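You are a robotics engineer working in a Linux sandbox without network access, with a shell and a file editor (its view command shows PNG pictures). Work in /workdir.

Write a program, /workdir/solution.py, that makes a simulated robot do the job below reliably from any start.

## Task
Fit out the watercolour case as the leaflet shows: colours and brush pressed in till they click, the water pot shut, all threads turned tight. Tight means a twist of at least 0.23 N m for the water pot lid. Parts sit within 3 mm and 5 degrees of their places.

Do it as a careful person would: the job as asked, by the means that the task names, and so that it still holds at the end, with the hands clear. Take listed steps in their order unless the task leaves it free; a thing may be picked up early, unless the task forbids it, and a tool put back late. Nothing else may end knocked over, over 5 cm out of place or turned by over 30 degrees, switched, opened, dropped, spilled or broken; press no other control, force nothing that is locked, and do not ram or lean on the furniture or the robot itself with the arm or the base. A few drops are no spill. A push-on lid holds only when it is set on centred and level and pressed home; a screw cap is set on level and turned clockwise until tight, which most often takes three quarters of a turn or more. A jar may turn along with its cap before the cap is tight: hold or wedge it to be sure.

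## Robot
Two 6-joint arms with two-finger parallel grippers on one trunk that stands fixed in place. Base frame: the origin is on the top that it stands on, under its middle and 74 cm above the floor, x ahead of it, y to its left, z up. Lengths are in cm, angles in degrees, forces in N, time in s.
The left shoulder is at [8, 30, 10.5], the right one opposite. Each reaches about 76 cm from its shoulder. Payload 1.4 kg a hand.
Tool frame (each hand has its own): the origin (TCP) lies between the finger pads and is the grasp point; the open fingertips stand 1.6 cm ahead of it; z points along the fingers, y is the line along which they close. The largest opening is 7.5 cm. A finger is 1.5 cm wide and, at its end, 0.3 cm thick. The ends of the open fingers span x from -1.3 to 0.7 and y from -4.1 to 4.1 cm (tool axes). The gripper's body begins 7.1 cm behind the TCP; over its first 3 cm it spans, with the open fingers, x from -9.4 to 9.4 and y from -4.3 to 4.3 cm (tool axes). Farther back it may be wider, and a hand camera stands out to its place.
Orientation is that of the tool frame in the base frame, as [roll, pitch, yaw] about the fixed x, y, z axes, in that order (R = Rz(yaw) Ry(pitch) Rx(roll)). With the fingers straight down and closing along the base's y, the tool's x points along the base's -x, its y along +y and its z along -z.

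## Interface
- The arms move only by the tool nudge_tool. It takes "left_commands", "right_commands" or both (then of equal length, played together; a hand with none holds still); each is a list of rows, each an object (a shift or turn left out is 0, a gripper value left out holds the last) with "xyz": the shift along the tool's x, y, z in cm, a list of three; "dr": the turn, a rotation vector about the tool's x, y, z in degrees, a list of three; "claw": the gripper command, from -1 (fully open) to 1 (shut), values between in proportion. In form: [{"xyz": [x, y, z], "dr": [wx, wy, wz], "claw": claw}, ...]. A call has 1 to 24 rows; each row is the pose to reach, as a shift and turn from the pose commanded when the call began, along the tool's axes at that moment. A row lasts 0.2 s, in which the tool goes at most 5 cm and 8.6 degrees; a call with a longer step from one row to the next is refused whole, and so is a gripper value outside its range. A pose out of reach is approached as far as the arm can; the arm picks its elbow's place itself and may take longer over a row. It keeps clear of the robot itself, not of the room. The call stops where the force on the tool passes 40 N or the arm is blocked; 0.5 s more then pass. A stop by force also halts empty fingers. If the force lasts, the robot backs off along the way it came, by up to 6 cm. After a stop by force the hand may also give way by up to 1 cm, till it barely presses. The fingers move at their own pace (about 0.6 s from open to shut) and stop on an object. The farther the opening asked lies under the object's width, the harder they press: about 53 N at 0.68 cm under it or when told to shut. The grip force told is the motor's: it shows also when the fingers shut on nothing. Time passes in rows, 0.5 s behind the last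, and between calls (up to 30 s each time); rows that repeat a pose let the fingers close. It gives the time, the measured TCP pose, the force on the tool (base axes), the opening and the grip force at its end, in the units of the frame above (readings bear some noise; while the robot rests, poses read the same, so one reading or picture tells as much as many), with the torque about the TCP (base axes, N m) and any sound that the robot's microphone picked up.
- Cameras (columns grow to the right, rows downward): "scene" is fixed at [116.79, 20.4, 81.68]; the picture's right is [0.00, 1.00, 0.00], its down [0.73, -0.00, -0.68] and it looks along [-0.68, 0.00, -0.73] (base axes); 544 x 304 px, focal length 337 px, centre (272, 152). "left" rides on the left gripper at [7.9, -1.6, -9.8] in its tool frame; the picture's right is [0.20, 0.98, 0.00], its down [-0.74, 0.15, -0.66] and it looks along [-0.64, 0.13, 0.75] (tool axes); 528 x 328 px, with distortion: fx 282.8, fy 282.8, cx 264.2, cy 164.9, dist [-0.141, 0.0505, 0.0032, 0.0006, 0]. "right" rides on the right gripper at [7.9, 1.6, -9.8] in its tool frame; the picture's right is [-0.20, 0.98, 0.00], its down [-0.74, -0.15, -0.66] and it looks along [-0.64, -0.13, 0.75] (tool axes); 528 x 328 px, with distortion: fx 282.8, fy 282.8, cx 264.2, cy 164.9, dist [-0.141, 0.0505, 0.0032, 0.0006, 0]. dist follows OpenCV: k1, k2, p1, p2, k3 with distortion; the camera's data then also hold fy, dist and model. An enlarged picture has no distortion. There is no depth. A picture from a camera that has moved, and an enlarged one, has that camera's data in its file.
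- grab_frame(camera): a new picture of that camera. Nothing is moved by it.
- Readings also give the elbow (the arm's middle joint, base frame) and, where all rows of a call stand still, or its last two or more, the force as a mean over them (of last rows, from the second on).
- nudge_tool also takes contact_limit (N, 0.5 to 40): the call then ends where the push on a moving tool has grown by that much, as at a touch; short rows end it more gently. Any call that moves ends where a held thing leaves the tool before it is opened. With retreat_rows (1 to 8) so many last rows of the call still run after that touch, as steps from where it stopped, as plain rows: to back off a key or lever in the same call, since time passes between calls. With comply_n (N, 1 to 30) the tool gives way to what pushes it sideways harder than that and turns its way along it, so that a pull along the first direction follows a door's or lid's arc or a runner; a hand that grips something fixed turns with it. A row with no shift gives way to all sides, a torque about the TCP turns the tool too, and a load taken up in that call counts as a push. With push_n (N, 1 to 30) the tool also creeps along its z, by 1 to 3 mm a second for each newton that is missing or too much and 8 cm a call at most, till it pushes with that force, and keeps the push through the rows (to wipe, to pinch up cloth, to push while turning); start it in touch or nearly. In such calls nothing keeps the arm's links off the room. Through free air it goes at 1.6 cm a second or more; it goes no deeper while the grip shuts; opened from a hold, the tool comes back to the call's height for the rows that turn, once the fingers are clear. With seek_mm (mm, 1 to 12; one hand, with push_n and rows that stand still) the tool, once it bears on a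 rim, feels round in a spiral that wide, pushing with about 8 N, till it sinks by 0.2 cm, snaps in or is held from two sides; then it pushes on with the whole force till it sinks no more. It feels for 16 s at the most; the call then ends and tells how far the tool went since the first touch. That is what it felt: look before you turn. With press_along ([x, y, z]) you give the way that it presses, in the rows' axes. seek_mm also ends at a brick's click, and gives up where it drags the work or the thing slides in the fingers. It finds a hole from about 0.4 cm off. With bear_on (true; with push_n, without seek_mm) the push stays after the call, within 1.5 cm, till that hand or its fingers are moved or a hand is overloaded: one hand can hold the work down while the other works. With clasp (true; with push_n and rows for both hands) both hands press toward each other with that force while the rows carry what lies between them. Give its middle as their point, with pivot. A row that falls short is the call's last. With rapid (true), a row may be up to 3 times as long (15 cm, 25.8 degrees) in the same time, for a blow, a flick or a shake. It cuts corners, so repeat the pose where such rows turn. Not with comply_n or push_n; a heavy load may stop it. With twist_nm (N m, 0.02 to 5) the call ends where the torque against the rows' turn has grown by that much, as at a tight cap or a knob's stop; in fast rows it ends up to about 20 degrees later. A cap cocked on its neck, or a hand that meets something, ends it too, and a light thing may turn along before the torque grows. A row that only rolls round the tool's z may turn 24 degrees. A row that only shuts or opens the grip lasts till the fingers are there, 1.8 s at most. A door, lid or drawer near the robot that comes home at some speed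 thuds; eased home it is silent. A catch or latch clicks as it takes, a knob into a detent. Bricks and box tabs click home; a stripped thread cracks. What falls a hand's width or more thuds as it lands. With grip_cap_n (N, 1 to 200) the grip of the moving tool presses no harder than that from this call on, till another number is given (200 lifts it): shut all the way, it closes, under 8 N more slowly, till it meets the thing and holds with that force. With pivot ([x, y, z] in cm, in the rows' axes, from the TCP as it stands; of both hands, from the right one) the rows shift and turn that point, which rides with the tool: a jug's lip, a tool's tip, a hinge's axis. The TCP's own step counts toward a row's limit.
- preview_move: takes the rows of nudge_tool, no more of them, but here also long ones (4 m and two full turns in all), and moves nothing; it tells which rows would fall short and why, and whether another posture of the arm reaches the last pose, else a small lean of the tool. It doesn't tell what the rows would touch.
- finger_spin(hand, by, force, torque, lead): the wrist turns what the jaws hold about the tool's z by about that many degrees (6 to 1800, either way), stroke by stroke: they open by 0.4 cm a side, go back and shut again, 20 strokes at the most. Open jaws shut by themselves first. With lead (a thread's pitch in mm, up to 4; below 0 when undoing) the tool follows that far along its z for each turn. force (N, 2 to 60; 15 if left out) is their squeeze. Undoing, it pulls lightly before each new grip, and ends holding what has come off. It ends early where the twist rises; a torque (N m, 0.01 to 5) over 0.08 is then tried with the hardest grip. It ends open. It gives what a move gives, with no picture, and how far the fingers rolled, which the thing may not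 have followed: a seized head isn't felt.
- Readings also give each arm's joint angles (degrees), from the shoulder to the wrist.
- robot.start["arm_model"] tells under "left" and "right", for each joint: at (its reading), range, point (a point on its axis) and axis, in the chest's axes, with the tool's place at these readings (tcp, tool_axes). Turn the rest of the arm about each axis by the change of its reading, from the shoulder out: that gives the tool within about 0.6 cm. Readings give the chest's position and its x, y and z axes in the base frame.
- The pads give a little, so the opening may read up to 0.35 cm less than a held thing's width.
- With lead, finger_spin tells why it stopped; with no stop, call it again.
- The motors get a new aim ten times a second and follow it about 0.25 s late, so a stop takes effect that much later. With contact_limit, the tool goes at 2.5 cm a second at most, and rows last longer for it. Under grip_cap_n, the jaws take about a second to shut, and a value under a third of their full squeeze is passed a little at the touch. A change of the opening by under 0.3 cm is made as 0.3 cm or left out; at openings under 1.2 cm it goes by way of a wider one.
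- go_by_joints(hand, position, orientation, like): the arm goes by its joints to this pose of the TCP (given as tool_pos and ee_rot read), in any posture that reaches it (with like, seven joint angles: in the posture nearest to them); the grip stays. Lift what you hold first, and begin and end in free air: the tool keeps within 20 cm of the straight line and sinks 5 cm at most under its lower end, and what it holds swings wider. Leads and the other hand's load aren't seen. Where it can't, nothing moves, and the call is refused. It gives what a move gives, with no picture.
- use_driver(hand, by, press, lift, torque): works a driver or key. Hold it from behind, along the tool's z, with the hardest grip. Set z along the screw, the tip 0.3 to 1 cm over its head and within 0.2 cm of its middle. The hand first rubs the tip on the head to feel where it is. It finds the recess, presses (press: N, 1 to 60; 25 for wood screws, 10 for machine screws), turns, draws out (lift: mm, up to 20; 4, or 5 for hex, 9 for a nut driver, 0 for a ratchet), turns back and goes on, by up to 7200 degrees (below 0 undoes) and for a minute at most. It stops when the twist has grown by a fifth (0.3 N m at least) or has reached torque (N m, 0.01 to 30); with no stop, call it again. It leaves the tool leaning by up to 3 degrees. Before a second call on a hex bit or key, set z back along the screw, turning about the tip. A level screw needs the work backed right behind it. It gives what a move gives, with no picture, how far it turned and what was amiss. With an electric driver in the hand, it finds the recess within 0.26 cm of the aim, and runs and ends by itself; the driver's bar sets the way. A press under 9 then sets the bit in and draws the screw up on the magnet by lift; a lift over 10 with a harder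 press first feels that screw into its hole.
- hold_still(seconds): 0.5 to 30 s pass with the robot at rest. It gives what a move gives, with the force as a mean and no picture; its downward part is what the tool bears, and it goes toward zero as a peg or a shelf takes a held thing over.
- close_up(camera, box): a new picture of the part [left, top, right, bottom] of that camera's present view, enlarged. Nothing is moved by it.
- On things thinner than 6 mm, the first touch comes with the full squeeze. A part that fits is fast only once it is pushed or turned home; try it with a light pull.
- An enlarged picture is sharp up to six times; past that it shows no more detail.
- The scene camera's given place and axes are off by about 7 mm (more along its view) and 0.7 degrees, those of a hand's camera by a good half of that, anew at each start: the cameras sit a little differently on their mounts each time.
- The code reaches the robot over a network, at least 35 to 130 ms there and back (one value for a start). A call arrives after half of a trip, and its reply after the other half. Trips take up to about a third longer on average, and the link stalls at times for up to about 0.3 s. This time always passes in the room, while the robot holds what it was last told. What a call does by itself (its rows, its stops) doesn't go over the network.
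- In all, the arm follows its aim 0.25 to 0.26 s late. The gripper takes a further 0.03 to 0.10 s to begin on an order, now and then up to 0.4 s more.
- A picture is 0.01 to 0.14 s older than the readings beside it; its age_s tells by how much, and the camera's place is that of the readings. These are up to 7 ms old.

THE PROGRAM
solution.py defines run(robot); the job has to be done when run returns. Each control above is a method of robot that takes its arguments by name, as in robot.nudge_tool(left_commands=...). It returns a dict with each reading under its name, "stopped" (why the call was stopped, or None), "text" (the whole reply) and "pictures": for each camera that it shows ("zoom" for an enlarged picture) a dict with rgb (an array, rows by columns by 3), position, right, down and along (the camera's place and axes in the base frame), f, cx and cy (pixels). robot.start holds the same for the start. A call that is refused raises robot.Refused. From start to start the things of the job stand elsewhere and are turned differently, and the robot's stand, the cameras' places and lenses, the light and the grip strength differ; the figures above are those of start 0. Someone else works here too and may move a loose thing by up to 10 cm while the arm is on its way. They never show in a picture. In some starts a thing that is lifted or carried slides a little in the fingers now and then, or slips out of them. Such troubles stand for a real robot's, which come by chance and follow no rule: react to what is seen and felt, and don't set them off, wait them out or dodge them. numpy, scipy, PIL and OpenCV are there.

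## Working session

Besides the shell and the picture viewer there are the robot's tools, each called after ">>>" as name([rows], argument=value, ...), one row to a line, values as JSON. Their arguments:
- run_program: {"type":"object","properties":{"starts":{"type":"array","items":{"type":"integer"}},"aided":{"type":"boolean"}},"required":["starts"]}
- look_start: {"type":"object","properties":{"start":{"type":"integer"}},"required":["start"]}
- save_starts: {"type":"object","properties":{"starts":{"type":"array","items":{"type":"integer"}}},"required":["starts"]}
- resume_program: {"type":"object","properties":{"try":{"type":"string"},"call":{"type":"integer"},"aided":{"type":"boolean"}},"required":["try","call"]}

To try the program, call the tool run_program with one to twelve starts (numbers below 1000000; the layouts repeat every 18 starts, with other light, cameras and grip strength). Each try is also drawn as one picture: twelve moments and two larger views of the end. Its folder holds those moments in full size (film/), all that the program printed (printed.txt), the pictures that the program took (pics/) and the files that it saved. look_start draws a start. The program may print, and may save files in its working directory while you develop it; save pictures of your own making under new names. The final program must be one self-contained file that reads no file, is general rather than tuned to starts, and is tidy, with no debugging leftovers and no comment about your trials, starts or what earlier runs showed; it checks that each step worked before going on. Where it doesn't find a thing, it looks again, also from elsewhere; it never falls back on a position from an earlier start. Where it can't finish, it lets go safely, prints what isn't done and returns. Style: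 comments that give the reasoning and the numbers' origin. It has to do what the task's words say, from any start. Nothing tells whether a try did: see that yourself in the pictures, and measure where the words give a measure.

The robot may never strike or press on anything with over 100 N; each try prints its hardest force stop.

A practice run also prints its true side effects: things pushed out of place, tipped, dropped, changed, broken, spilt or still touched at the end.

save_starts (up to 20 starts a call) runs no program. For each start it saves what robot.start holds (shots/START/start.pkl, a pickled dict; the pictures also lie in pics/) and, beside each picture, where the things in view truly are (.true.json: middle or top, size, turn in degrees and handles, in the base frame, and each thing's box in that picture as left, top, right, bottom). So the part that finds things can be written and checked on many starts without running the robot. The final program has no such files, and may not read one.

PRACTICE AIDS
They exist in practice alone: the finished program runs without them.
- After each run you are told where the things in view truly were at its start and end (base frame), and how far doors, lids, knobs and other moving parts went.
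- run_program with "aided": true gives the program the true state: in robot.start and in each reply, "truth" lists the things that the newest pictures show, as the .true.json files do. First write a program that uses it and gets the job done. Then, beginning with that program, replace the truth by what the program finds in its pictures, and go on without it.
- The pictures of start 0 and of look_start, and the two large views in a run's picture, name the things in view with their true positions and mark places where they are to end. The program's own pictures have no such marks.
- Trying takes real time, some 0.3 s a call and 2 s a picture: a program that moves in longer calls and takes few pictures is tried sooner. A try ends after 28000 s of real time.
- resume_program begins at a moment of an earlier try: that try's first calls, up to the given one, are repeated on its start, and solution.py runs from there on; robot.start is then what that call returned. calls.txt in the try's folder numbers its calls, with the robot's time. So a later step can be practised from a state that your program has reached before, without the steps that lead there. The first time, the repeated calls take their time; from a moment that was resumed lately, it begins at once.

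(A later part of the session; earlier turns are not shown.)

```bash
cd /workdir && cat src/e_plan.py src/f_hand.py
```

```text
# ======================================================================================
# Keeping clear: the robot keeps its arms off itself, but not off the room.
# ======================================================================================

CAMERA_IN_TOOL = {side: np.array([7.85, 1.6 * sign, -9.75]) for side, sign in MIRROR.items()}
# Balls (x, thickness, z, radius) along the two edges of a finger, from pictures of the hand: it
# is a flat triangle, straight on the camera's side and spreading to x = -9.4 on the other.
FINGER = np.array([[0.45, 0.15, 1.3, 0.2], [0.45, 0.25, 0.3, 0.3], [0.4, 0.35, -0.8, 0.4],
                   [0.3, 0.55, -2.2, 0.6], [0.0, 0.9, -4.0, 1.0], [-0.3, 1.2, -6.0, 1.3],
                   [-0.3, 0.15, 1.3, 0.2], [-0.9, 0.25, 0.3, 0.3], [-1.5, 0.35, -0.8, 0.4],
                   [-2.4, 0.55, -2.2, 0.6], [-4.2, 0.9, -4.0, 1.0], [-6.0, 1.2, -5.8, 1.3],
                   [-8.2, 1.2, -6.5, 1.3]])
RAIL = np.array([[x, y, -8.5, 1.4] for x in (-7.5, -4, -0.5) for y in (-2.9, 2.9)])
MOTOR = np.array([[-4.4, 0, z, 3.2] for z in (-11, -14, -17, -20)])
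# The robot's own fixed parts: the mast between the arms, and each arm's column and foot plate.
MAST = solid(pose(), (0, 0, 10), (0, 0, 10), 5.5)
COLUMNS = {side: [solid(pose(), (*at[:2], 7), (0, 0, 7), 6.0),
                  solid(pose(), (*at[:2], 1), (*FOOT_PLATE / 2, 1))] for side, at in WAIST.items()}


def hand_balls(side, opening):
    """Balls in the tool frame that cover a hand; the twelve at the fingers' ends come first."""
    fingers = np.concatenate([(FINGER + [0, opening / 2, 0, 0]) * [1, s, 1, 1] for s in (1, -1)])
    fingers = fingers[np.argsort(fingers[:, 2] < -1, kind="stable")]
    camera = CAMERA_IN_TOOL[side]
    stalk = [[*(camera + k * (np.array([-2, 0, -13]) - camera)), r]
             for k, r in ((0, 1.6), (0.35, 1.0), (0.65, 1.0))]
    return np.concatenate([fingers, RAIL, MOTOR, stalk])


def arm_balls(base, q, balls):
    """Centres and radii of the hand's balls, then of nine along the arm, in the base frame."""
    shoulder, elbow, wrist, T = links(base, q)
    along = [elbow + k * (wrist - elbow) for k in (1, 0.8, 0.6, 0.4, 0.2, 0)]
    along += [shoulder + k * (elbow - shoulder) for k in (0.8, 0.6, 0.4)]
    return (np.concatenate([carry(T, balls[:, :3]), np.stack(along, -2)], -2),
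            np.r_[balls[:, 3], 4.2, 4, 4, 4.5, 5, 5, 4, 4, 4])


def distance(points, obstacle):
    to_box, half, radius, margin = obstacle
    d = np.abs(carry(to_box, points)) - half
    across = np.hypot(np.maximum(d[..., 0], 0), np.maximum(d[..., 1], 0)) - radius
    across += np.minimum(np.maximum(d[..., 0], d[..., 1]), 0)
    return (np.hypot(np.maximum(across, 0), np.maximum(d[..., 2], 0))
            + np.minimum(np.maximum(across, d[..., 2]), 0) - margin)


class Space:
    """What one arm, with a given opening and load, has to keep clear of."""

    def __init__(self, hand, opening, obstacles, other, load=None):
        self.side, self.base, self.obstacles = hand.side, hand.base, obstacles
        self.other_arm = arm_balls(other.base, other.q, hand_balls(other.side, other.opening))
        self.balls = hand_balls(hand.side, opening)
        self.fine = 12  # the balls that do the work, and so may come close
        if load is not None:
            self.balls, self.fine = np.concatenate([load, self.balls]), 12 + len(load)

    def gaps(self, q):
        """For each posture, the clearance of the fingertips with the load, and of the rest."""
        q = np.atleast_2d(q)
        result = np.full((2, len(q)), -99.0)
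        valid = np.flatnonzero(leeway(q) >= 0)
        for part in np.array_split(valid, len(valid) // 500 + 1) if len(valid) else ():
            points, radii = arm_balls(self.base, q[part], self.balls)
            gap = points[..., 2].copy()
            for obstacle in self.obstacles + [MAST]:
                gap = np.minimum(gap, distance(points, obstacle))
            for side, column in COLUMNS.items():
                n = len(self.balls) if side == self.side else len(radii)
                for obstacle in column:
                    gap[:, :n] = np.minimum(gap[:, :n], distance(points[:, :n], obstacle))
            # Its own upper arm is in the way of the hand when the arm is folded.
            n = len(self.balls)
            own = norm(points[:, :n, None] - points[:, None, -3:], axis=-1).min(-1) - 3.5
            gap[:, :n] = np.minimum(gap[:, :n], own)
            centres, sizes = self.other_arm
            if norm(points[:, ::4, None] - centres[::3], axis=-1).min() < 30:
                gap = np.minimum(gap, (norm(points[:, :, None] - centres, axis=-1) - sizes).min(-1))
            gap -= radii
            result[:, part] = gap[:, :self.fine].min(1), gap[:, self.fine:].min(1)
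        return result

    def gap(self, q):
        return self.gaps(q).min(0)

    def dense(self, corners):
        """A way through these postures, in steps of 3 degrees at the most."""
        way = [corners[0][None]]
        for a, b in zip(corners, corners[1:]):
            way.append(np.linspace(a, b, int(np.abs(b - a).max() / 3) + 2)[1:])
        return np.concatenate(way)

    def route(self, start, goal, margin):
        """A way between two postures that keeps the margin. Where an end of it lies closer to
        something than that, the way has to draw off from there steadily."""
        ends = np.array([start, goal])
        tips, end_gaps = forward(self.base, ends)[:, :3, 3], self.gaps(ends)

        def clear(way):
            away = norm(forward(self.base, way)[:, None, :3, 3] - tips, axis=-1)
            need = (end_gaps[:, None] - 0.3 + 0.15 * away).min(-1)
            return (self.gaps(way) >= np.minimum(need, margin)).all()

        straight = self.dense([start, goal])
        arch = np.sin(np.linspace(0, np.pi, len(straight)))[:, None] ** 0.7 * UP
        for height in (0, 2, 4, 7, 11):
            way = inverse(self.base, shifted(forward(self.base, straight), height * arch))
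            way = straight if height == 0 else self.dense(way) if leeway(way).min() > 0 else None
            if way is not None and clear(way):
                return way
        # Else two trees of postures grow toward each other. They stay between the waist angles
        # of the ends, give or take 30 degrees, and fold the arm rather than stretch it, since
        # furniture beside the table is not known.
        low = np.maximum(np.minimum(*ends) - [30, 50, 30, 60, 30, 60], LOWEST + 4)
        high = np.minimum(np.maximum(*ends) + [30, 5, 40, 30, 30, 60], HIGHEST - 4)
        rng = np.random.default_rng(0)
        trees, weight = ([[start]], [[goal]]), np.array([1, 1, 1, 0.6, 0.5, 0.3])

        def grow(tree, toward, step):
            branch = tree[norm((np.array([b[-1] for b in tree]) - toward) * weight, axis=1).argmin()]
            move = toward - branch[-1]
            new = branch[-1] + move * min(1, step / max(norm(move * weight), 1e-6))
            if clear(self.dense([branch[-1], new])):
                tree.append(branch + [new])
                return True
            return False

        for turn in range(1500):
            one, other = trees[turn % 2], trees[1 - turn % 2]
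            if grow(one, rng.uniform(low, high), rng.uniform(8, 30)) and grow(other, one[-1][-1], 999):
                corners, way = trees[0][-1] + trees[1][-1][-2::-1], [start]
                while len(corners) > 1:
                    far = next(k for k in range(len(corners) - 1, 0, -1)
                               if k == 1 or clear(self.dense([corners[0], corners[k]])))
                    corners = corners[far:]
                    way.append(corners[0])
                return self.dense(way)
        raise Trouble("no clear way for the arm")


# ======================================================================================
# Moving a hand. The joints stop short of their aim by their friction, and the motors' readings
# are off by some degrees; both are learnt while the program runs.
# ======================================================================================

def plain(values):
    return [float(v) for v in values]


# What sets the true arm apart from its readings, with the likely values and their spreads: each
# joint's zero, the sag of four joints under gravity, each joint's play, the camera's mount (shift
# and turn), and the stand (height, roll, pitch). The waist's zero only turns the whole map.
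ZERO, SAG, PLAY, MOUNT, STAND = (slice(a, b) for a, b in itertools.pairwise((0, 6, 10, 16, 22, 25)))
LIKELY = np.r_[[0] * 6, [0.3] * 4, -0.14, -0.06, -0.02, -0.11, -0.14, -0.1, [0] * 9]
SPREAD = np.r_[0, [2.5] * 5, [0.6] * 4, [0.1] * 6, [0.35] * 3, [0.5] * 3, 0.4, 0.7, 0.7]
STIFFNESS = np.radians([80, 80, 80, 10, 10, 10])  # N m for a degree of each joint, from touches


def gravity_levers(q):
    """The weight's torque on shoulder, elbow, wrist pitch and wrist yaw, scaled to about 1."""
    shoulder, elbow, wrist, T = links(pose(), q)
    hand, out = carry(T, [-4.4, 0, -11]), heading(q[..., 0])
    s, e, w, h = ((p * out).sum(-1) for p in (shoulder, elbow, wrist, hand))
    return np.stack([(h + 0.7 * w + 1.2 * e - 2.9 * s) / 100, (h + 0.7 * w - 1.7 * e) / 50, (h - w) / 12,
                     ((hand - wrist) * np.cross(UP, out)).sum(-1) / 6], -1)


def joint_errors(errors, read, sense):
    """True less read joint angles; sense tells which way each joint has moved last."""
    result = errors[ZERO] + errors[PLAY] * sense + 0 * read
    result[..., 1:5] += errors[SAG] * gravity_levers(read)
    return result


def true_base(errors, side):
    height, roll, pitch = errors[STAND]
    return pose(p=WAIST[side]) @ twist([0, 0, height, roll, pitch, 0])


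class Listener:
    """The robot's controls; it collects the sounds, which any reply may bring."""

    def __init__(self, robot):
        self.robot, self.start, self.heard = robot, robot.start, []

    def __getattr__(self, control):
        def call(**arguments):
            reply = getattr(self.robot, control)(**arguments)
            self.heard += [line for line in reply["text"].splitlines() if line.startswith("heard")]
            return reply
        return call


class Hand:
    def __init__(self, robot, side):
        self.robot, self.side = robot, side
        self.errors, self.nominal = LIKELY.copy(), pose(p=WAIST[side])
        # How far each joint trails its aim when it has moved up, and down.
        self.lag = np.array([[0.45, 1.2, 1.0, 1.35, 1.0, 0.85]] * 2)
        self.aim, self.read, self.sense = None, None, np.zeros(6)
        self.take(robot.start)
        self.mount = inv(self.read_pose) @ View(robot.start["pictures"][side]).T
        self.grip = 1 - self.opening / 3.75

    def take(self, reply):
        """Note the readings of a reply."""
        self.reply, before = reply, self.read
        turn = Rotation.from_euler("xyz", reply[self.side + "_ee_rot"], degrees=True).as_matrix()
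        self.read_pose = pose(turn, reply[self.side + "_tool_pos"])
        j, s = reply[self.side + "_joint angles"], MIRROR[self.side]
        self.read = np.array([s * j[0], j[1], j[3], j[4], s * (j[5] - 90), s * j[6]])
        fine = inverse(self.nominal, self.read_pose)  # the pose is told with more digits
        if np.abs(fine - self.read).max() < 0.2:
            self.read = fine
        if before is not None:
            self.sense = np.clip(self.sense + (self.read - before) / 0.12, -1, 1)
        self.opening = reply[self.side + "_gripper_width"]
        return reply

    @property
    def base(self):
        return true_base(self.errors, self.side)

    @property
    def q(self):
        """The true joint angles."""
        return self.read + joint_errors(self.errors, self.read, self.sense)

    @property
    def pose(self):
        return forward(self.base, self.q)

    def camera(self, errors, read, sense):
        true = read + joint_errors(errors, read, sense)
        return forward(true_base(errors, self.side), true) @ self.mount @ twist(errors[MOUNT])

    def fit(self, sights, split):
        """The errors with which these sights of the case (readings, senses, its pose in the camera's
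        frame) agree best, if it was moved before the one numbered split. Gives the misfit, split,
        the errors, and the case's first and last pose."""
        read, sense, seen = (np.array(column) for column in zip(*sights))
        ends = (self.camera(self.errors, read, sense) @ seen)[[0, -1]]
        ends, count = level(ends[:, 0, 3], ends[:, 1, 3], 0, yaw_of(ends)), len(LIKELY)

        def unpack(x):
            dx, dy, turn = x[count:].reshape(2, 3).T
            cases = (ends @ level(dx, dy, 0, turn))[(np.arange(len(sights)) >= split).astype(int)]
            return LIKELY + SPREAD * x[:count], cases

        def misses(x):
            errors, cases = unpack(x)
            off = untwist(inv(cases) @ self.camera(errors, read, sense) @ seen)
            return np.r_[x[:count], x[count:] / 100, (off / [0.1, 0.1, 0.1, 0.25, 0.25, 0.25]).ravel()]  # a picture's scatter

        result = least_squares(misses, np.zeros(count + 6), loss="soft_l1")
        errors, cases = unpack(result.x)
        return result.cost + 8 * (split > 0), split, errors, cases[0], cases[-1]

    def look(self):
        """A picture, with the camera's true pose."""
        view = View(self.robot.grab_frame(camera=self.side)["pictures"][self.side])
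        view.T = self.camera(self.errors, self.read, self.sense)
        return view

    def anchor(self):
        """Rows count from the commanded pose, which can't be read: set it to a known one."""
        T = self.read_pose
        angles = Rotation.from_matrix(T[:3, :3]).as_euler("xyz", degrees=True)
        self.take(self.robot.go_by_joints(hand=self.side, position=plain(T[:3, 3]), orientation=plain(angles),
                                          like=plain(self.reply[self.side + "_joint angles"])))
        self.aim = T

    def command(self, aims, **options):
        """Command the motors to these angles in turn; tells why it stopped, if it did."""
        if self.aim is None:
            self.anchor()
        poses, way = forward(self.nominal, np.clip(aims, LOWEST + 0.3, HIGHEST - 0.3)), []
        for a, b in zip([self.aim, *poses], poses):
            step = untwist(inv(a) @ b)
            count = int(max(norm(step[:3]) / 4.9, norm(step[3:]) / 8.4)) + 1  # a row's limits
            way += list(between(a, b, np.arange(1, count + 1) / count))
        for k in range(0, len(way), 24):
            part = way[k:k + 24]
            rows = [{"xyz": plain(s[:3]), "dr": plain(s[3:]), "claw": float(np.clip(self.grip, -1, 1))}
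                    for s in untwist(inv(self.aim) @ np.array(part))]
            self.take(self.robot.nudge_tool(**{self.side + "_commands": rows}, **options))
            self.aim = part[-1]
            if self.reply["stopped"]:
                self.aim = None
                return self.reply["stopped"]
        return None

    @property
    def aims(self):
        """The angles that the motors are commanded to."""
        if self.aim is None:
            self.anchor()
        aims = inverse(self.nominal, self.aim)
        return self.read if np.isnan(aims).any() else aims

    def follow(self, way, pace=1.0, **options):
        """Move through these true postures, each joint led by its lag and its play."""
        way = np.concatenate([self.q[None], np.atleast_2d(way)])
        poses = forward(self.base, way)
        steps = untwist(inv(poses[:-1]) @ poses[1:])
        rows = np.r_[0, np.cumsum(np.maximum(norm(steps[:, :3], axis=1) / 3.6, norm(steps[:, 3:], axis=1) / 6.5) / pace + 1e-6)]
        marks = np.linspace(0, rows[-1], int(rows[-1]) + 2)[1:]
        at, sense, moved, aims = self.q, self.sense, np.zeros(6, bool), []
        for q in np.stack([np.interp(marks, rows, joint) for joint in way.T], -1):
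            moves = np.abs(q - at) > 0.08
            sense, at, moved = np.where(moves, np.sign(q - at), sense), np.where(moves, q, at), moved | moves
            wanted = q - joint_errors(self.errors, q - joint_errors(self.errors, q, sense), sense)
            # A joint that is to stay is aimed at the middle of its friction, where it won't creep.
            aims.append(wanted + np.where(moved, np.where(sense > 0, self.lag[0], -self.lag[1]), (self.lag[0] - self.lag[1]) / 2))
        stopped = self.command(np.array(aims + aims[-1:]), **options)
        self.sense = np.where(moved, sense, self.sense)
        self.miss = np.where(moved, wanted - self.read, 0)
        return stopped

    def learn(self):
        """After a move through free air, take in by how much the joints missed. Near its own body
        and at full stretch the robot departs from the command; that says nothing about friction,
        and the commanded pose is then unknown."""
        if np.abs(self.miss).max() > 1.6:
            self.aim = None
        elif 35 < self.read[2] < 130:
            miss = 0.5 * np.clip(self.miss, -0.5, 0.5)
            self.lag = np.clip(self.lag + [miss * (self.sense > 0), -miss * (self.sense < 0)], 0.1, 2.5)

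    def reaches(self, poses):
        """Whether the robot would let the tool go through these poses."""
        Q = inverse(self.base, poses)
        aims = forward(self.nominal, Q - joint_errors(self.errors, Q, 0))
        if self.aim is None:
            self.anchor()
        rows = [{"xyz": plain(s[:3]), "dr": plain(s[3:])} for s in untwist(inv(self.aim) @ aims)]
        return "every row is in reach" in self.robot.preview_move(**{self.side + "_commands": rows})["text"]

    def line(self, goal):
        """The postures on the TCP's straight way to a pose."""
        step = untwist(inv(self.pose) @ goal)
        count = int(max(norm(step[:3]), norm(step[3:]) / 3)) + 1
        way = inverse(self.base, between(self.pose, goal, np.arange(1, count + 1) / count))
        if leeway(way).min() < 0:
            raise Trouble("the way leaves the arm's reach")
        return way

    def move(self, goal, pace=0.5):
        """Go straight to a pose, through free air."""
        if self.follow(self.line(goal), pace):
            raise Trouble("the hand met something: " + self.reply["stopped"])
        self.learn()

    def settle(self, goal, within=0.1):
        """The same, and again until the TCP is that near; tells how near it got."""
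        for _ in range(4):
            self.move(goal)
            if norm(self.pose[:3, 3] - goal[:3, 3]) < within:
                break
        return norm(self.pose[:3, 3] - goal[:3, 3])

    def bear(self, forces, twists=0.0):
        """With the tool on something, exert these forces (N, base axes) and twists about the upright
        (N m) in turn. A joint is a spring, so it is aimed as far past its place as its share of them
        asks, and by its friction."""
        forces = np.atleast_2d(forces)
        J = jacobian(self.base, self.q)
        torques = np.degrees(forces @ J[:3]) / 100 + np.outer(twists + np.zeros(len(forces)), J[5])
        beyond = torques / STIFFNESS
        return self.command(self.read + beyond + np.clip(beyond / 0.3, -1, 1) * self.lag.mean(0))

    def relax(self):
        """Stop pressing."""
        self.command(self.read + (self.lag[:1] - self.lag[1:]) / 2)

    def set_opening(self, opening, **options):
        self.grip = 1 - opening / 3.75
        self.command([self.aims], **options)
```

```bash
cd /workdir && cat src/g_world.py src/h_job.py src/i_job.py
```

```text
# ======================================================================================
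# Knowing where things are
# ======================================================================================

class World:
    """The robot's hands, and the poses of the things by their names."""

    def __init__(self, robot):
        self.robot = Listener(robot)
        self.hands = {side: Hand(self.robot, side) for side in MIRROR}
        self.hand, self.other = self.hands.values()
        self.things = {}
        self.seated = set()  # what is in its place in the case
        self.held, self.in_hand = None, None  # the name of what the hand holds, and its pose in the tool frame
        self.scene_error, self.seen, self.table, self.refused = np.eye(4), {}, None, []

    # ---------------------------------------------------------------- moving about

    def space(self, opening=None, without=(), loaded=True):
        obstacles = [s for name, T in self.things.items() if name not in without for s in solids_of(name, T)]
        load = None
        if self.held and loaded:
            load = balls_of(self.held)
            load[:, :3] = carry(self.in_hand, load[:, :3])
        return Space(self.hand, self.hand.opening if opening is None else opening, obstacles, self.other, load)

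    def travel(self, q, margin=2.0):
        """Go to a posture by a clear way."""
        if self.hand.follow(self.space().route(self.hand.q, q, margin)):
            raise Trouble("the arm met something: " + self.hand.reply["stopped"])
        self.hand.learn()

    def lookouts(self, point, distances, margin):
        """Clear postures that have the point in the camera's view, and how slantwise (degrees)."""
        hand = self.hand
        a, t, d = grid(np.arange(-100, 101, 25), [-20, 0, 15, 30, 45], distances)
        turn, tilt, roll, distance = np.c_[[a, t, 0 * a, d], grid([-15, 0, 15], [30, 45, 60], [-90, -60, 60, 90], distances)]
        T = tool(np.zeros(3), bearing(point - WAIST[hand.side]) + turn, tilt, roll)
        # This line of sight passes over the fingertips and lies in the picture's upper half.
        sight = np.array([-0.39, -0.1 * MIRROR[hand.side], 0.92])
        T[:, :3, 3] = point - (T[:, :3, :3] @ (CAMERA_IN_TOOL[hand.side] + distance[:, None] * sight)[..., None])[..., 0]
        Q, slant = inverse(hand.base, T), np.degrees(np.arccos(-(T[:, :3, :3] @ sight)[:, 2]))
        good = (leeway(Q) > 4) & (self.space().gap(Q) > margin)
        return Q[good], slant[good]

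    # ---------------------------------------------------------------- looking

    def hidden_from(self, view):
        """A test whether a point is out of the view's sight, or in a place where no loose part
        can be: the leaflet and the case's wells carry pictures of the parts."""
        screen, board = (solids_of(name, self.things[name])[0] for name in ("leaflet", "case"))

        def hidden(point):
            sight = np.linspace(point, view.eye, int(norm(view.eye - point)) + 2)
            return (distance(sight, screen).min() < -1 or distance(point * [1, 1, 0], board) < 0.3
                    or norm(point - WAIST[self.hand.side]) > 90)
        return hidden

    def sightings(self, views):
        """The loose parts that the views show, each at the pose that fits best."""
        found = []
        for view in views:
            hidden = self.hidden_from(view)
            found += [(COLOURS[paint.argmin()], T, paint.min()) for T, paint in find_blocks(view, hidden)]
            found += find_round(view, hidden) + [("brush", *f) for f in find_brush(view, hidden)]
        return {name: T for name, T, _ in sorted(found, key=lambda f: -f[2])}

    def note(self, seen):
        for name, T in seen.items():
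            if name in self.seated or name == self.held:
                continue
            # What was taken to lie on that very spot is not there.
            for other in [n for n in LOOSE if n in self.things and norm(self.things[n][:3, 3] - T[:3, 3]) < 1.5]:
                del self.things[other]
            self.things[name] = T
            if name == "brush" and T[2, 3] > REST_HEIGHT / 2:
                self.things["rest"] = T @ level(0, 0, -T[2, 3])

    def look(self):
        """Take a picture with the hand, and note the parts in it."""
        view = self.hand.look()
        self.seen = self.sightings([view])
        self.note(self.seen)
        return view

    def look_at(self, point, distances=(20, 26, 32), avoid=()):
        """Look at a point from a handy posture, unlike those to avoid; None if there is none."""
        Q, slant = self.lookouts(point, distances, 2.5)
        cost = np.abs(slant - 20) + 0.15 * norm(Q - self.hand.q, axis=1)
        for q in avoid:
            cost += np.maximum(60 - norm(Q - q, axis=1), 0)
        if len(Q):
            self.travel(Q[cost.argmin()])
            return self.look()
        return None

    def search(self, name, near):
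        """Look for a part: where it was last, with the fixed camera, then all round with the hand."""
        self.things.pop(name, None)
        self.look_at(near + UP, (28, 32))
        if name not in self.things:
            self.note({n: T for n, T in self.sightings(self.scene_tiles(self.scene_view())).items() if n not in self.things})
        # The parts lie within 50 cm of the case, in front of the leaflet.
        spots = around(self.things["case"], 48, 8)[:, :3, 3] + UP
        away = norm(spots - WAIST[self.hand.side], axis=1)
        spots = spots[(away > 12) & (away < 78) & (spots[:, 0] > 3) & (norm(spots - self.things["case"][:3, 3], axis=1) < 50)
                      & (carry(inv(self.things["leaflet"]), spots)[:, 1] < 6)]
        while name not in self.things and len(spots):
            k = norm(spots - near, axis=1).argmin()
            view, spots = self.look_at(spots[k], (28, 34)), np.delete(spots, k, 0)
            if view:
                open_view = view.pixels(spots)[:, 1] < 0.55 * view.size[1]  # the fingers hide the lower part
                spots = spots[~(view.shows(spots, 45) & open_view & (norm(spots - view.eye, axis=1) < 42))]
        if name not in self.things:
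            raise Trouble(f"the {name} is nowhere to be seen")

    def see_case(self, view):
        """Note the case's pose from a close view; tells whether that worked."""
        wells, sizes = well_colours(self.seated)
        case, score = find_case(view, self.things["case"], 1.2, 2.5, self.seated)
        anywhere, best = find_case(view, self.things["case"], 12, 30, self.seated)
        moved = best > max(score + 1, 3)
        case = anywhere if moved else self.things["case"]
        shown = view.shows(carry(case, wells), 8)
        if shown.sum() < 2:
            return False
        fit = fit_patches(view, case, wells[shown], sizes[shown], (0.5, 0.5, 0.12, 0.3, 0.3, 2), 9 if moved else 7)
        if fit.share == 0 or fit.agree.sum() < 30:
            return False
        for name in self.things.keys() & self.seated:
            self.things[name] = fit.T @ inv(self.things["case"]) @ self.things[name]
        self.things["case"] = fit.T
        return True

    def scene_view(self, box=None):
        """The fixed camera's picture, or an enlarged part of it, with the arms marked."""
        view = View(self.robot.close_up(camera="scene", box=[int(v) for v in box])["pictures"]["zoom"] if box is not None
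                    else self.robot.grab_frame(camera="scene")["pictures"]["scene"])
        view.T = self.scene_error @ view.T
        for hand in self.hands.values():
            view.block(*arm_balls(hand.base, hand.q, hand_balls(hand.side, hand.opening)))
        return view

    def scene_tiles(self, scene):
        """Enlarged pictures, at 8 pixels per cm, of what the arm can reach; they overlap."""
        size = scene.size * min(scene.scale(self.things["case"][:3, 3]) / 8, 0.6)
        counts = np.ceil((scene.size - 0.2 * size) / (0.8 * size)).astype(int)
        tiles = []
        for corner in itertools.product(*(np.linspace(0, s, n) for s, n in zip(scene.size - size, counts))):
            spots = scene.on_plane(corner + size * np.array(grid([0.2, 0.5, 0.8], [0.2, 0.5, 0.8])).T, 0)
            if ((norm(spots - WAIST[self.hand.side], axis=1) < 75) & (spots[:, 0] > 8)).any():
                tiles.append(self.scene_view([*corner, *(corner + size)]))
        return tiles

    # ---------------------------------------------------------------- the start

    def survey(self):
        """Find the things with the fixed camera, and choose the arm nearer to the case."""
        self.scene_error = np.eye(4)
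        scene = self.scene_view()
        # The camera's mount is off; the foot plates show by what angle.
        right, down = np.degrees(find_foot_plates(scene) / scene.f)
        self.scene_error = scene.T @ twist([0, 0, 0, down, -right, 0]) @ inv(scene.T)
        scene.T = self.scene_error @ scene.T
        case = find_case(scene, level(35, 0), 50, 180)[0]
        self.hand, self.other = sorted(self.hands.values(), key=lambda h: norm(case[:3, 3] - WAIST[h.side]))
        # The leaflet stands about 24 cm behind the case; only if it isn't there, search the whole table.
        leaflet, match = find_leaflet([scene], around(case @ level(5, 24), 16, 2, 30, 6))
        if match < 0.4:
            leaflet = find_leaflet([scene], around(level(35, 0), 54, 3, 180, 12))[0]
        self.things = {"case": case, "leaflet": leaflet}
        self.note(self.sightings(self.scene_tiles(scene)))
        return scene

    def calibrate(self, scene):
        """Look at the case from postures that differ as much as they can, and fit the arm's errors
        such that all pictures agree on a case that lies on the table."""
        hand, coarse = self.hand, self.things["case"]
        Q, slant = self.lookouts(carry(coarse, np.mean(list(WELLS.values()), axis=0)), (20, 24, 28), 3.5)
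        Q, weight = Q[slant < 48], np.array([2, 2, 2, 1, 1, 0.5])
        if len(Q) < 12:
            raise Trouble("no room to look at the case")
        chosen = [Q[norm(Q - np.median(Q, axis=0), axis=1).argmin()]]
        while len(chosen) < 12:
            chosen.append(Q[norm((Q[:, None] - np.array(chosen)) * weight, axis=2).min(1).argmax()])
        sights, views, spare, chosen, split = [], [], chosen[7:], chosen[:7], 0
        while len(sights) < 7 + 2 * (split > 0) and chosen + spare and (sights or len(chosen) > 4):
            pool = chosen or spare
            self.travel(pool.pop(norm(np.array(pool) - hand.q, axis=1).argmin() if sights else 0), 3.0)
            view = hand.look()
            case, score = find_case(view, self.things["case"], 14, 30)
            fit = fit_patches(view, case, *well_colours(()), (1.5, 1.5, 1.5, 5, 5, 5), 9)
            if score > 3.5 and fit.share > 0.5:
                sights.append((hand.read, hand.sense, inv(view.T) @ fit.T))
                views.append(view)
                # Someone may move the case meanwhile: try that between any two of the pictures.
                _, split, hand.errors, first, self.things["case"] = min(
                    (hand.fit(sights, split) for split in range(len(sights))), key=lambda f: f[0])
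        if len(sights) < 5:
            raise Trouble("the hand's camera does not find the case")
        # The hand's map is turned a little about its waist, and shifted: bring the fixed camera's to it.
        waist, found = pose(p=WAIST[hand.side]), first[:3, 3]
        if norm(found - coarse[:3, 3]) < 2.5:
            turn = waist @ level(0, 0, 0, bearing(found - waist[:3, 3]) - bearing(coarse[:3, 3] - waist[:3, 3])) @ inv(waist)
            turn = shifted(turn, found - carry(turn, coarse[:3, 3]))
            self.things.update({name: turn @ T for name, T in self.things.items() if name != "case"})
            self.scene_error, scene.T = turn @ self.scene_error, turn @ scene.T
        # The arm has moved, so the fixed camera now sees other parts of the leaflet.
        self.things["leaflet"] = find_leaflet([scene, self.scene_view()], around(self.things["leaflet"], 10, 2, 18, 6))[0]
        for view, (read, sense, _) in zip(views, sights):
            view.T = hand.camera(hand.errors, read, sense)
            self.note(self.sightings([view]))
        # The table's edges are not known, but between the things that stand on it there is table.
        corners = np.array(grid([-0.5, 0.5], [-0.5, 0.5], [0])).T
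        self.table = cv2.convexHull(np.concatenate(
            [[T[:3, 3] for T in self.things.values()], carry(self.things["case"], corners * BOARD)]
            + [at + corners * [*FOOT_PLATE, 0] for at in WAIST.values()])[:, :2].astype(np.float32))


# ======================================================================================
# Taking things and setting them down
# ======================================================================================

def grasp(azimuth, tilt, height):
    """Tool poses in a thing's frame: the pads on its middle, the fingertips this high over its foot."""
    T = tool(np.zeros(3), azimuth, tilt)
    lowest = (carry(T, FINGER[:, :3])[..., 2] - FINGER[:, 3]).min(-1)
    T[..., :3, 3] = -carry(T, [0, 0, 0.95])
    T[..., 2, 3] = height - lowest
    return T


def grasps_of(name):
    """The ways to grip a thing: tool poses in its frame, and its width between the fingers."""
    tilts = np.arange(-25, 56, 5)
    if name in COLOURS:
        # A block goes 0.5 cm into its well, and the fingertips have to stay clear of the board.
        azimuth, tilt = grid([0, 90, 180, 270], tilts)
        return grasp(azimuth, tilt, 0.9), np.where(azimuth % 180, BLOCK[0], BLOCK[1])
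    if name == "brush":
        azimuth, tilt = grid([0, 180], tilts)
        return grasp(azimuth, tilt, 0.0), 0 * tilt + 2 * BRUSH_RADIUS
    azimuth, tilt = grid(np.arange(0, 360, 15), tilts)
    if name == "lid":
        return grasp(azimuth, tilt, 0.45), 0 * tilt + 2 * LID_RADIUS
    return grasp(azimuth, tilt, 1.9), 0 * tilt + 2 * POT_RADIUS  # the ring takes its lowest 1.1 cm


def touches(point, azimuth, tilt, roll):
    """Tool poses in which the shut fingertips rest on a point."""
    T = tool(np.zeros(3), azimuth, tilt, roll)
    tips = carry(T, [[x, y, 1.45] for x in (-0.35, 0.55) for y in (-0.25, 0.25)])
    T[..., :3, 3] = point - np.concatenate([tips[..., :2].mean(-2), tips[..., 2:].min(-2)], -1)
    return T


def tilt_of(T):
    return lean_of(T @ pose(FINGERS_DOWN))


def upright(T):
    return level(*T[:3, 3], yaw_of(T))


class Handler(World):
    OPEN, RELEASE = 1.6, 0.7  # how much wider than a thing the fingers are to take it, and to let go
    RISE = 4.0  # the height over a grasp from which the camera sees the thing out of the fingers' shade

    def costs(self, poses, opening, without):
        """How awkward it is to bring the tool down to these poses; infinite where it can't be done."""
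        Q = inverse(self.hand.base, np.array([poses, shifted(poses, self.RISE * UP)]))
        room = np.minimum(leeway(Q), np.nan_to_num(Q[..., 2]) - 22).min(0)  # a straight elbow is unsteady
        fine, coarse = np.full((2, len(poses)), -1.0)
        space = self.space(opening, without, loaded=False)
        fine[room > 2], coarse[room > 2] = np.minimum(*(space.gaps(q[room > 2]) for q in Q))
        cost = (np.maximum(1 - room / 20, 0) ** 2 * 3 + np.maximum(1 - coarse / 3, 0) ** 2 * 4
                + np.maximum(1 - fine / 0.7, 0) * 2 + (tilt_of(poses) / 35) ** 2)
        refused = np.zeros(len(poses), bool)
        for T in self.refused:
            refused |= (norm(poses[:, :3, 3] - T[:3, 3], axis=1) < 1) & (norm(poses[:, :3, :3] - T[:3, :3], axis=(1, 2)) < 0.3)
        return np.where((fine > 0.1) & (coarse > 0.5) & ~refused, cost, np.inf)

    def plan(self, name, goals, steepest=90):
        """The best grasp with which a thing can be taken and also set down at one of the goals."""
        G, widths = grasps_of(name)
        cost = np.full(len(G), np.inf)
        for width in set(widths):
            ways = np.flatnonzero((widths == width) & (tilt_of(G) <= steepest))
            pick = self.costs(self.things[name] @ G[ways], width + self.OPEN, [name])
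            ways, pick = ways[np.argsort(pick)[:16]], np.sort(pick)[:16]
            if pick[0] < np.inf:
                place = self.costs((goals @ G[ways, None]).reshape(-1, 4, 4), width + self.RELEASE, [name])
                cost[ways] = pick + 1.5 * place.reshape(len(ways), -1).min(1)
        return (G[cost.argmin()], widths[cost.argmin()]) if cost.min() < np.inf else None

    def best_goal(self, goals, steepest=90):
        """The goal that the thing in the hand is set down at most easily, if any."""
        poses = goals @ inv(self.in_hand)
        cost = self.costs(poses, self.hand.opening + self.RELEASE, [self.held]) + np.where(tilt_of(poses) > steepest + 4, np.inf, 0)
        cost += 0.02 * norm(poses[:, :3, 3] - self.hand.pose[:3, 3], axis=1)
        return cost.argmin() if cost.min() < np.inf else None

    def free_spots(self, name, radius=4.5):
        """Poses on the bare table, with that much room, where the hand can reach straight down."""
        waist = WAIST[self.hand.side] * [1, 1, 0]
        out, angle = grid(np.arange(22, 41, 3), np.arange(-110, 111, 6))
        spots = waist + out[:, None] * heading(angle)
        spots = spots[[cv2.pointPolygonTest(self.table, plain(p[:2]), True) > 2.5 for p in spots]]
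        reach = 9.5 if name == "brush" else 0
        obstacles = self.space(without=[name]).obstacles + [MAST] + sum(COLUMNS.values(), [])
        room = np.min([distance(spots + 0.5 * UP, o) for o in obstacles], axis=0) - reach
        ease = np.minimum(room, radius + 2) - 0.1 * np.abs(norm(spots - waist, axis=1) - 31)
        chosen = []
        for k in np.argsort(-ease):
            if room[k] > min(radius, room.max() - 1) and all(norm(spots[k] - p) > 5 for p in chosen):
                chosen.append(spots[k])
        return np.array([level(x, y, 0, yaw) for x, y, _ in chosen[:8] for yaw in range(0, 360, 30)])

    def hover(self, T):
        """Go to the place above a pose; tells whether the robot will let the tool down from there."""
        self.travel(inverse(self.hand.base, shifted(T, self.RISE * UP)))
        if self.hand.reaches(np.array([shifted(T, self.RISE * UP), T])):
            return True
        self.refused.append(T)
        return False

    def refind(self, name):
        """Find a thing precisely, in a new picture; tells whether it is where it was thought to be."""
        before = self.things[name]
        view = self.look()
        if name not in self.seen:
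            spread = (1, 1, 0.1, 0.3, 0.3, 6)
            fit = (fit_block(view, before, spread, 10) if name in COLOURS else fit_brush(view, before, spread, 10)
                   if name == "brush" else fit_round(view, before, name, spread, 10))
            if fit.share < 0.6 or name in COLOURS and COLOURS[paint_of(view, fit.T).argmin()] != name:
                self.search(name, before[:3, 3])
                return False
            self.things[name] = level(*fit.T[:2, 3], before[2, 3], yaw_of(fit.T))
        # Of the poses that look alike, keep the one that the grasp was planned for.
        after = self.things[name]
        turn = yaw_of(after) - yaw_of(before)
        turn = wrap(turn, 180) if name in COLOURS else wrap(turn) if name == "brush" else 0
        self.things[name] = level(*after[:3, 3], yaw_of(before) + turn)
        return norm(after[:3, 3] - before[:3, 3]) < 1.2 and abs(turn) < 8

    def pick(self, name, G, width):
        hand = self.hand
        hand.grip = 1 - (width + self.OPEN) / 3.75
        if not self.hover(self.things[name] @ G) or not self.refind(name):
            return
        T = self.things[name] @ G
        if self.costs(T[None], width + self.OPEN, [name])[0] == np.inf:
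            return
        top = solids_of(name, self.things[name])[0][1][2] * 2
        if hand.settle(shifted(T, min(top, 3.0) * UP), 0.2) > 0.5 or hand.settle(T, 0.18) > 0.5:
            self.refused.append(T)
            raise Trouble(f"the fingers don't get round the {name}")
        hand.set_opening(0)
        if not -0.45 < hand.opening - width < 0.25:
            hand.set_opening(width + self.OPEN)
            raise Trouble(f"the grip missed the {name}")
        # The closing fingers have squared it and drawn it to their middle.
        off = untwist(inv(G) @ inv(self.things.pop(name)) @ hand.pose)
        self.held, self.in_hand = name, inv(G @ twist(off * [1, 0, 1, 0, 1, 0]))
        hand.move(shifted(hand.pose, self.RISE * UP))

    def let_go(self):
        name, hand = self.held, self.hand
        self.things[name], self.held = hand.pose @ self.in_hand, None
        hand.set_opening(hand.opening + 0.15 + self.RELEASE)
        hand.move(shifted(hand.pose, self.RISE * UP))

    def see_load(self, view):
        """Things slide in the fingers at times."""
        if self.held != "brush":
            in_hand, strength = find_in_hand(view, self.hand.pose, self.held, self.in_hand)
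            if strength > 0.35:
                self.in_hand = in_hand

    def set_down(self, spots):
        """Set the thing in the hand on the table, at one of these poses."""
        name, hand = self.held, self.hand
        for _ in range(4):
            k = self.best_goal(spots)
            if k is not None and self.hover(spots[k] @ inv(self.in_hand)):
                self.see_load(self.look())
                if self.best_goal(spots[k:k + 1]) is not None:
                    hand.settle(shifted(spots[k] @ inv(self.in_hand), 0.8 * UP), 0.3)
                    hand.follow(hand.line(shifted(spots[k] @ inv(self.in_hand), -0.15 * UP)), 0.15)
                    self.let_go()
                    self.things[name] = level(*self.things[name][:2, 3], 0, yaw_of(self.things[name]))
                    return
        raise Trouble(f"no place to set the {name} down")

    def drag(self, name):
        """Draw a thing that can't be gripped to a better place, with the fingertips on its top."""
        hand, at = self.hand, self.things[name][:3, 3]
        top, out = UP * solids_of(name, self.things[name])[0][1][2] * 2, bearing(at - WAIST[hand.side])
        turn, tilt, roll = grid(np.arange(-180, 180, 15), np.arange(0, 76, 5), np.arange(-90, 91, 30))
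        T = touches(at + top, out + turn, tilt, roll)
        cost = self.costs(T, 0, [name])
        # Its way has to be bare, and to end nearer to where the arm works best, 35 cm out.
        length, angle = grid([4, 8, 12, 16], out + np.arange(0, 360, 15))
        shifts = length[:, None] * heading(angle)
        obstacles = self.space(without=[name]).obstacles + [MAST] + sum(COLUMNS.values(), [])
        ways = at + 0.5 * UP + shifts[:, None] * np.linspace(0.25, 1, 8)[:, None]
        room = np.min([distance(ways, o) for o in obstacles], axis=0)
        gain = np.abs(norm((at + shifts - WAIST[hand.side])[:, :2], axis=1) - 35) - 2 * np.minimum(room[:, -1], 4)
        fair = (room.min(1) > 2.4) & [cv2.pointPolygonTest(self.table, plain((at + s)[:2]), True) > 0 for s in shifts]
        for shift in shifts[fair][np.argsort(gain[fair])]:
            total = cost.copy()
            for part in (0.5, 1):
                total[total < np.inf] += self.costs(shifted(T[total < np.inf], part * shift), 0, [name])
            if total.min() < np.inf:
                break
        else:
            raise Trouble(f"the {name} is out of reach")
        hand.grip = 1
        start = T[total.argmin()]
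        if self.hover(start) and self.refind(name):
            start = shifted(start, self.things[name][:3, 3] - at)
            hand.settle(shifted(start, 0.8 * UP), 0.2)
            hand.follow(hand.line(shifted(start, -0.8 * UP)), 0.15)  # the arm gives way by 1 cm to 4 N
            hand.follow(inverse(hand.base, between(shifted(start, -0.8 * UP), shifted(start, shift - 0.8 * UP), np.linspace(0.05, 1, 20))), 0.2)
            self.things[name] = shifted(self.things[name], (hand.pose[:3, 3] - start[:3, 3]) * [1, 1, 0])
            hand.move(shifted(hand.pose, self.RISE * UP))

    def fetch(self, name, goals, steepest=90):
        """Get a thing into the hand such that it can be set at one of the poses that goals() gives,
        by way of the table if need be; gives that goal's number."""
        for _ in range(10):
            if self.held:
                k = self.best_goal(goals(), steepest) if self.held == name else None
                if k is not None:
                    return k
                self.set_down(self.free_spots(self.held))
            if name not in self.things:
                self.search(name, self.things["case"][:3, 3])
            plan = self.plan(name, goals(), steepest) or self.plan(name, self.free_spots(name))
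            if plan:
                self.pick(name, *plan)
            else:
                self.drag(name)
        raise Trouble(f"the {name} can't be taken")


# ======================================================================================
# The job
# ======================================================================================

class Job(Handler):
    def clicked(self):
        return any("snap" in sound or "click" in sound for sound in self.robot.heard)

    def press(self, forces):
        """Press down ever harder, till the click."""
        for force in forces:
            if self.clicked() or self.hand.bear([-force * UP] * 2):
                break
        self.hand.relax()

    def lay_in(self, name, seats, depth):
        """Fetch a part and lower it into one of its seats (poses in the case's frame), which begin
        that much higher. It ends with the part there, still held."""
        hand = self.hand
        seat = seats[self.fetch(name, lambda: self.things["case"] @ seats)]

        def target(rise):
            return shifted(self.things["case"] @ seat @ inv(self.in_hand), rise * UP)

        for _ in range(3):
            aimed = target(0)
            if not self.hover(aimed):
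                raise Trouble(f"the hand can't bring the {name} to its place")
            view = self.look()
            self.see_load(view)
            if not self.see_case(view):
                self.find_case_again()
            elif norm(target(0)[:3, 3] - aimed[:3, 3]) < 1:
                break
        else:
            raise Trouble("the case is not found")
        hand.settle(target(depth + 1.6), 0.2)
        for _ in range(3):
            hand.settle(target(depth + 0.4), 0.07)
            view = hand.look()
            self.see_load(view)
            self.see_case(view)
            if norm((target(0) - hand.pose)[:2, 3]) < 0.1:
                break
        self.robot.heard.clear()
        hand.follow(hand.line(target(0)), 0.2)
        # A light push to each side in turn lets it slide off the lead-in.
        sides = 1.5 * heading(yaw_of(self.things["case"]) + np.repeat([0, 180, 90, 270], 2))
        if hand.pose[2, 3] - target(0)[2, 3] < depth + 0.15:
            hand.bear(np.r_[sides, [[0, 0, 0]]] - 3 * UP)
        if hand.pose[2, 3] - target(0)[2, 3] > 0.6 * depth:
            hand.relax()
            raise Trouble(f"the {name} doesn't go into its place")
        return seat

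    def press_on_top(self, name, point):
        """Press a part that lies in its place with the shut fingertips."""
        hand = self.hand
        T = touches(point, *grid(np.arange(0, 360, 15), np.arange(0, 41, 5), [0]))
        cost = self.costs(T, 0, [name])
        hand.grip = 1
        if cost.min() == np.inf or not self.hover(T[cost.argmin()]):
            raise Trouble(f"the fingertips don't reach the {name}")
        hand.settle(shifted(T[cost.argmin()], 0.6 * UP), 0.15)
        hand.follow(hand.line(shifted(T[cost.argmin()], -0.2 * UP)), 0.15)
        self.press((5, 14, 19, 24, 30))
        hand.move(shifted(hand.pose, self.RISE * UP))

    def fit_colour(self, name):
        seat = self.lay_in(name, level(*WELLS[name], np.array([0, 180])), 0.4)
        self.press((13, 18, 23))
        self.let_go()
        if not self.clicked():
            self.press_on_top(name, carry(self.things["case"] @ seat, UP * BLOCK[2]))
        if not self.clicked():
            raise Trouble(f"the {name} doesn't click")
        self.things[name] = self.things["case"] @ shifted(seat, -SNAP * UP)
        self.seated.add(name)
```

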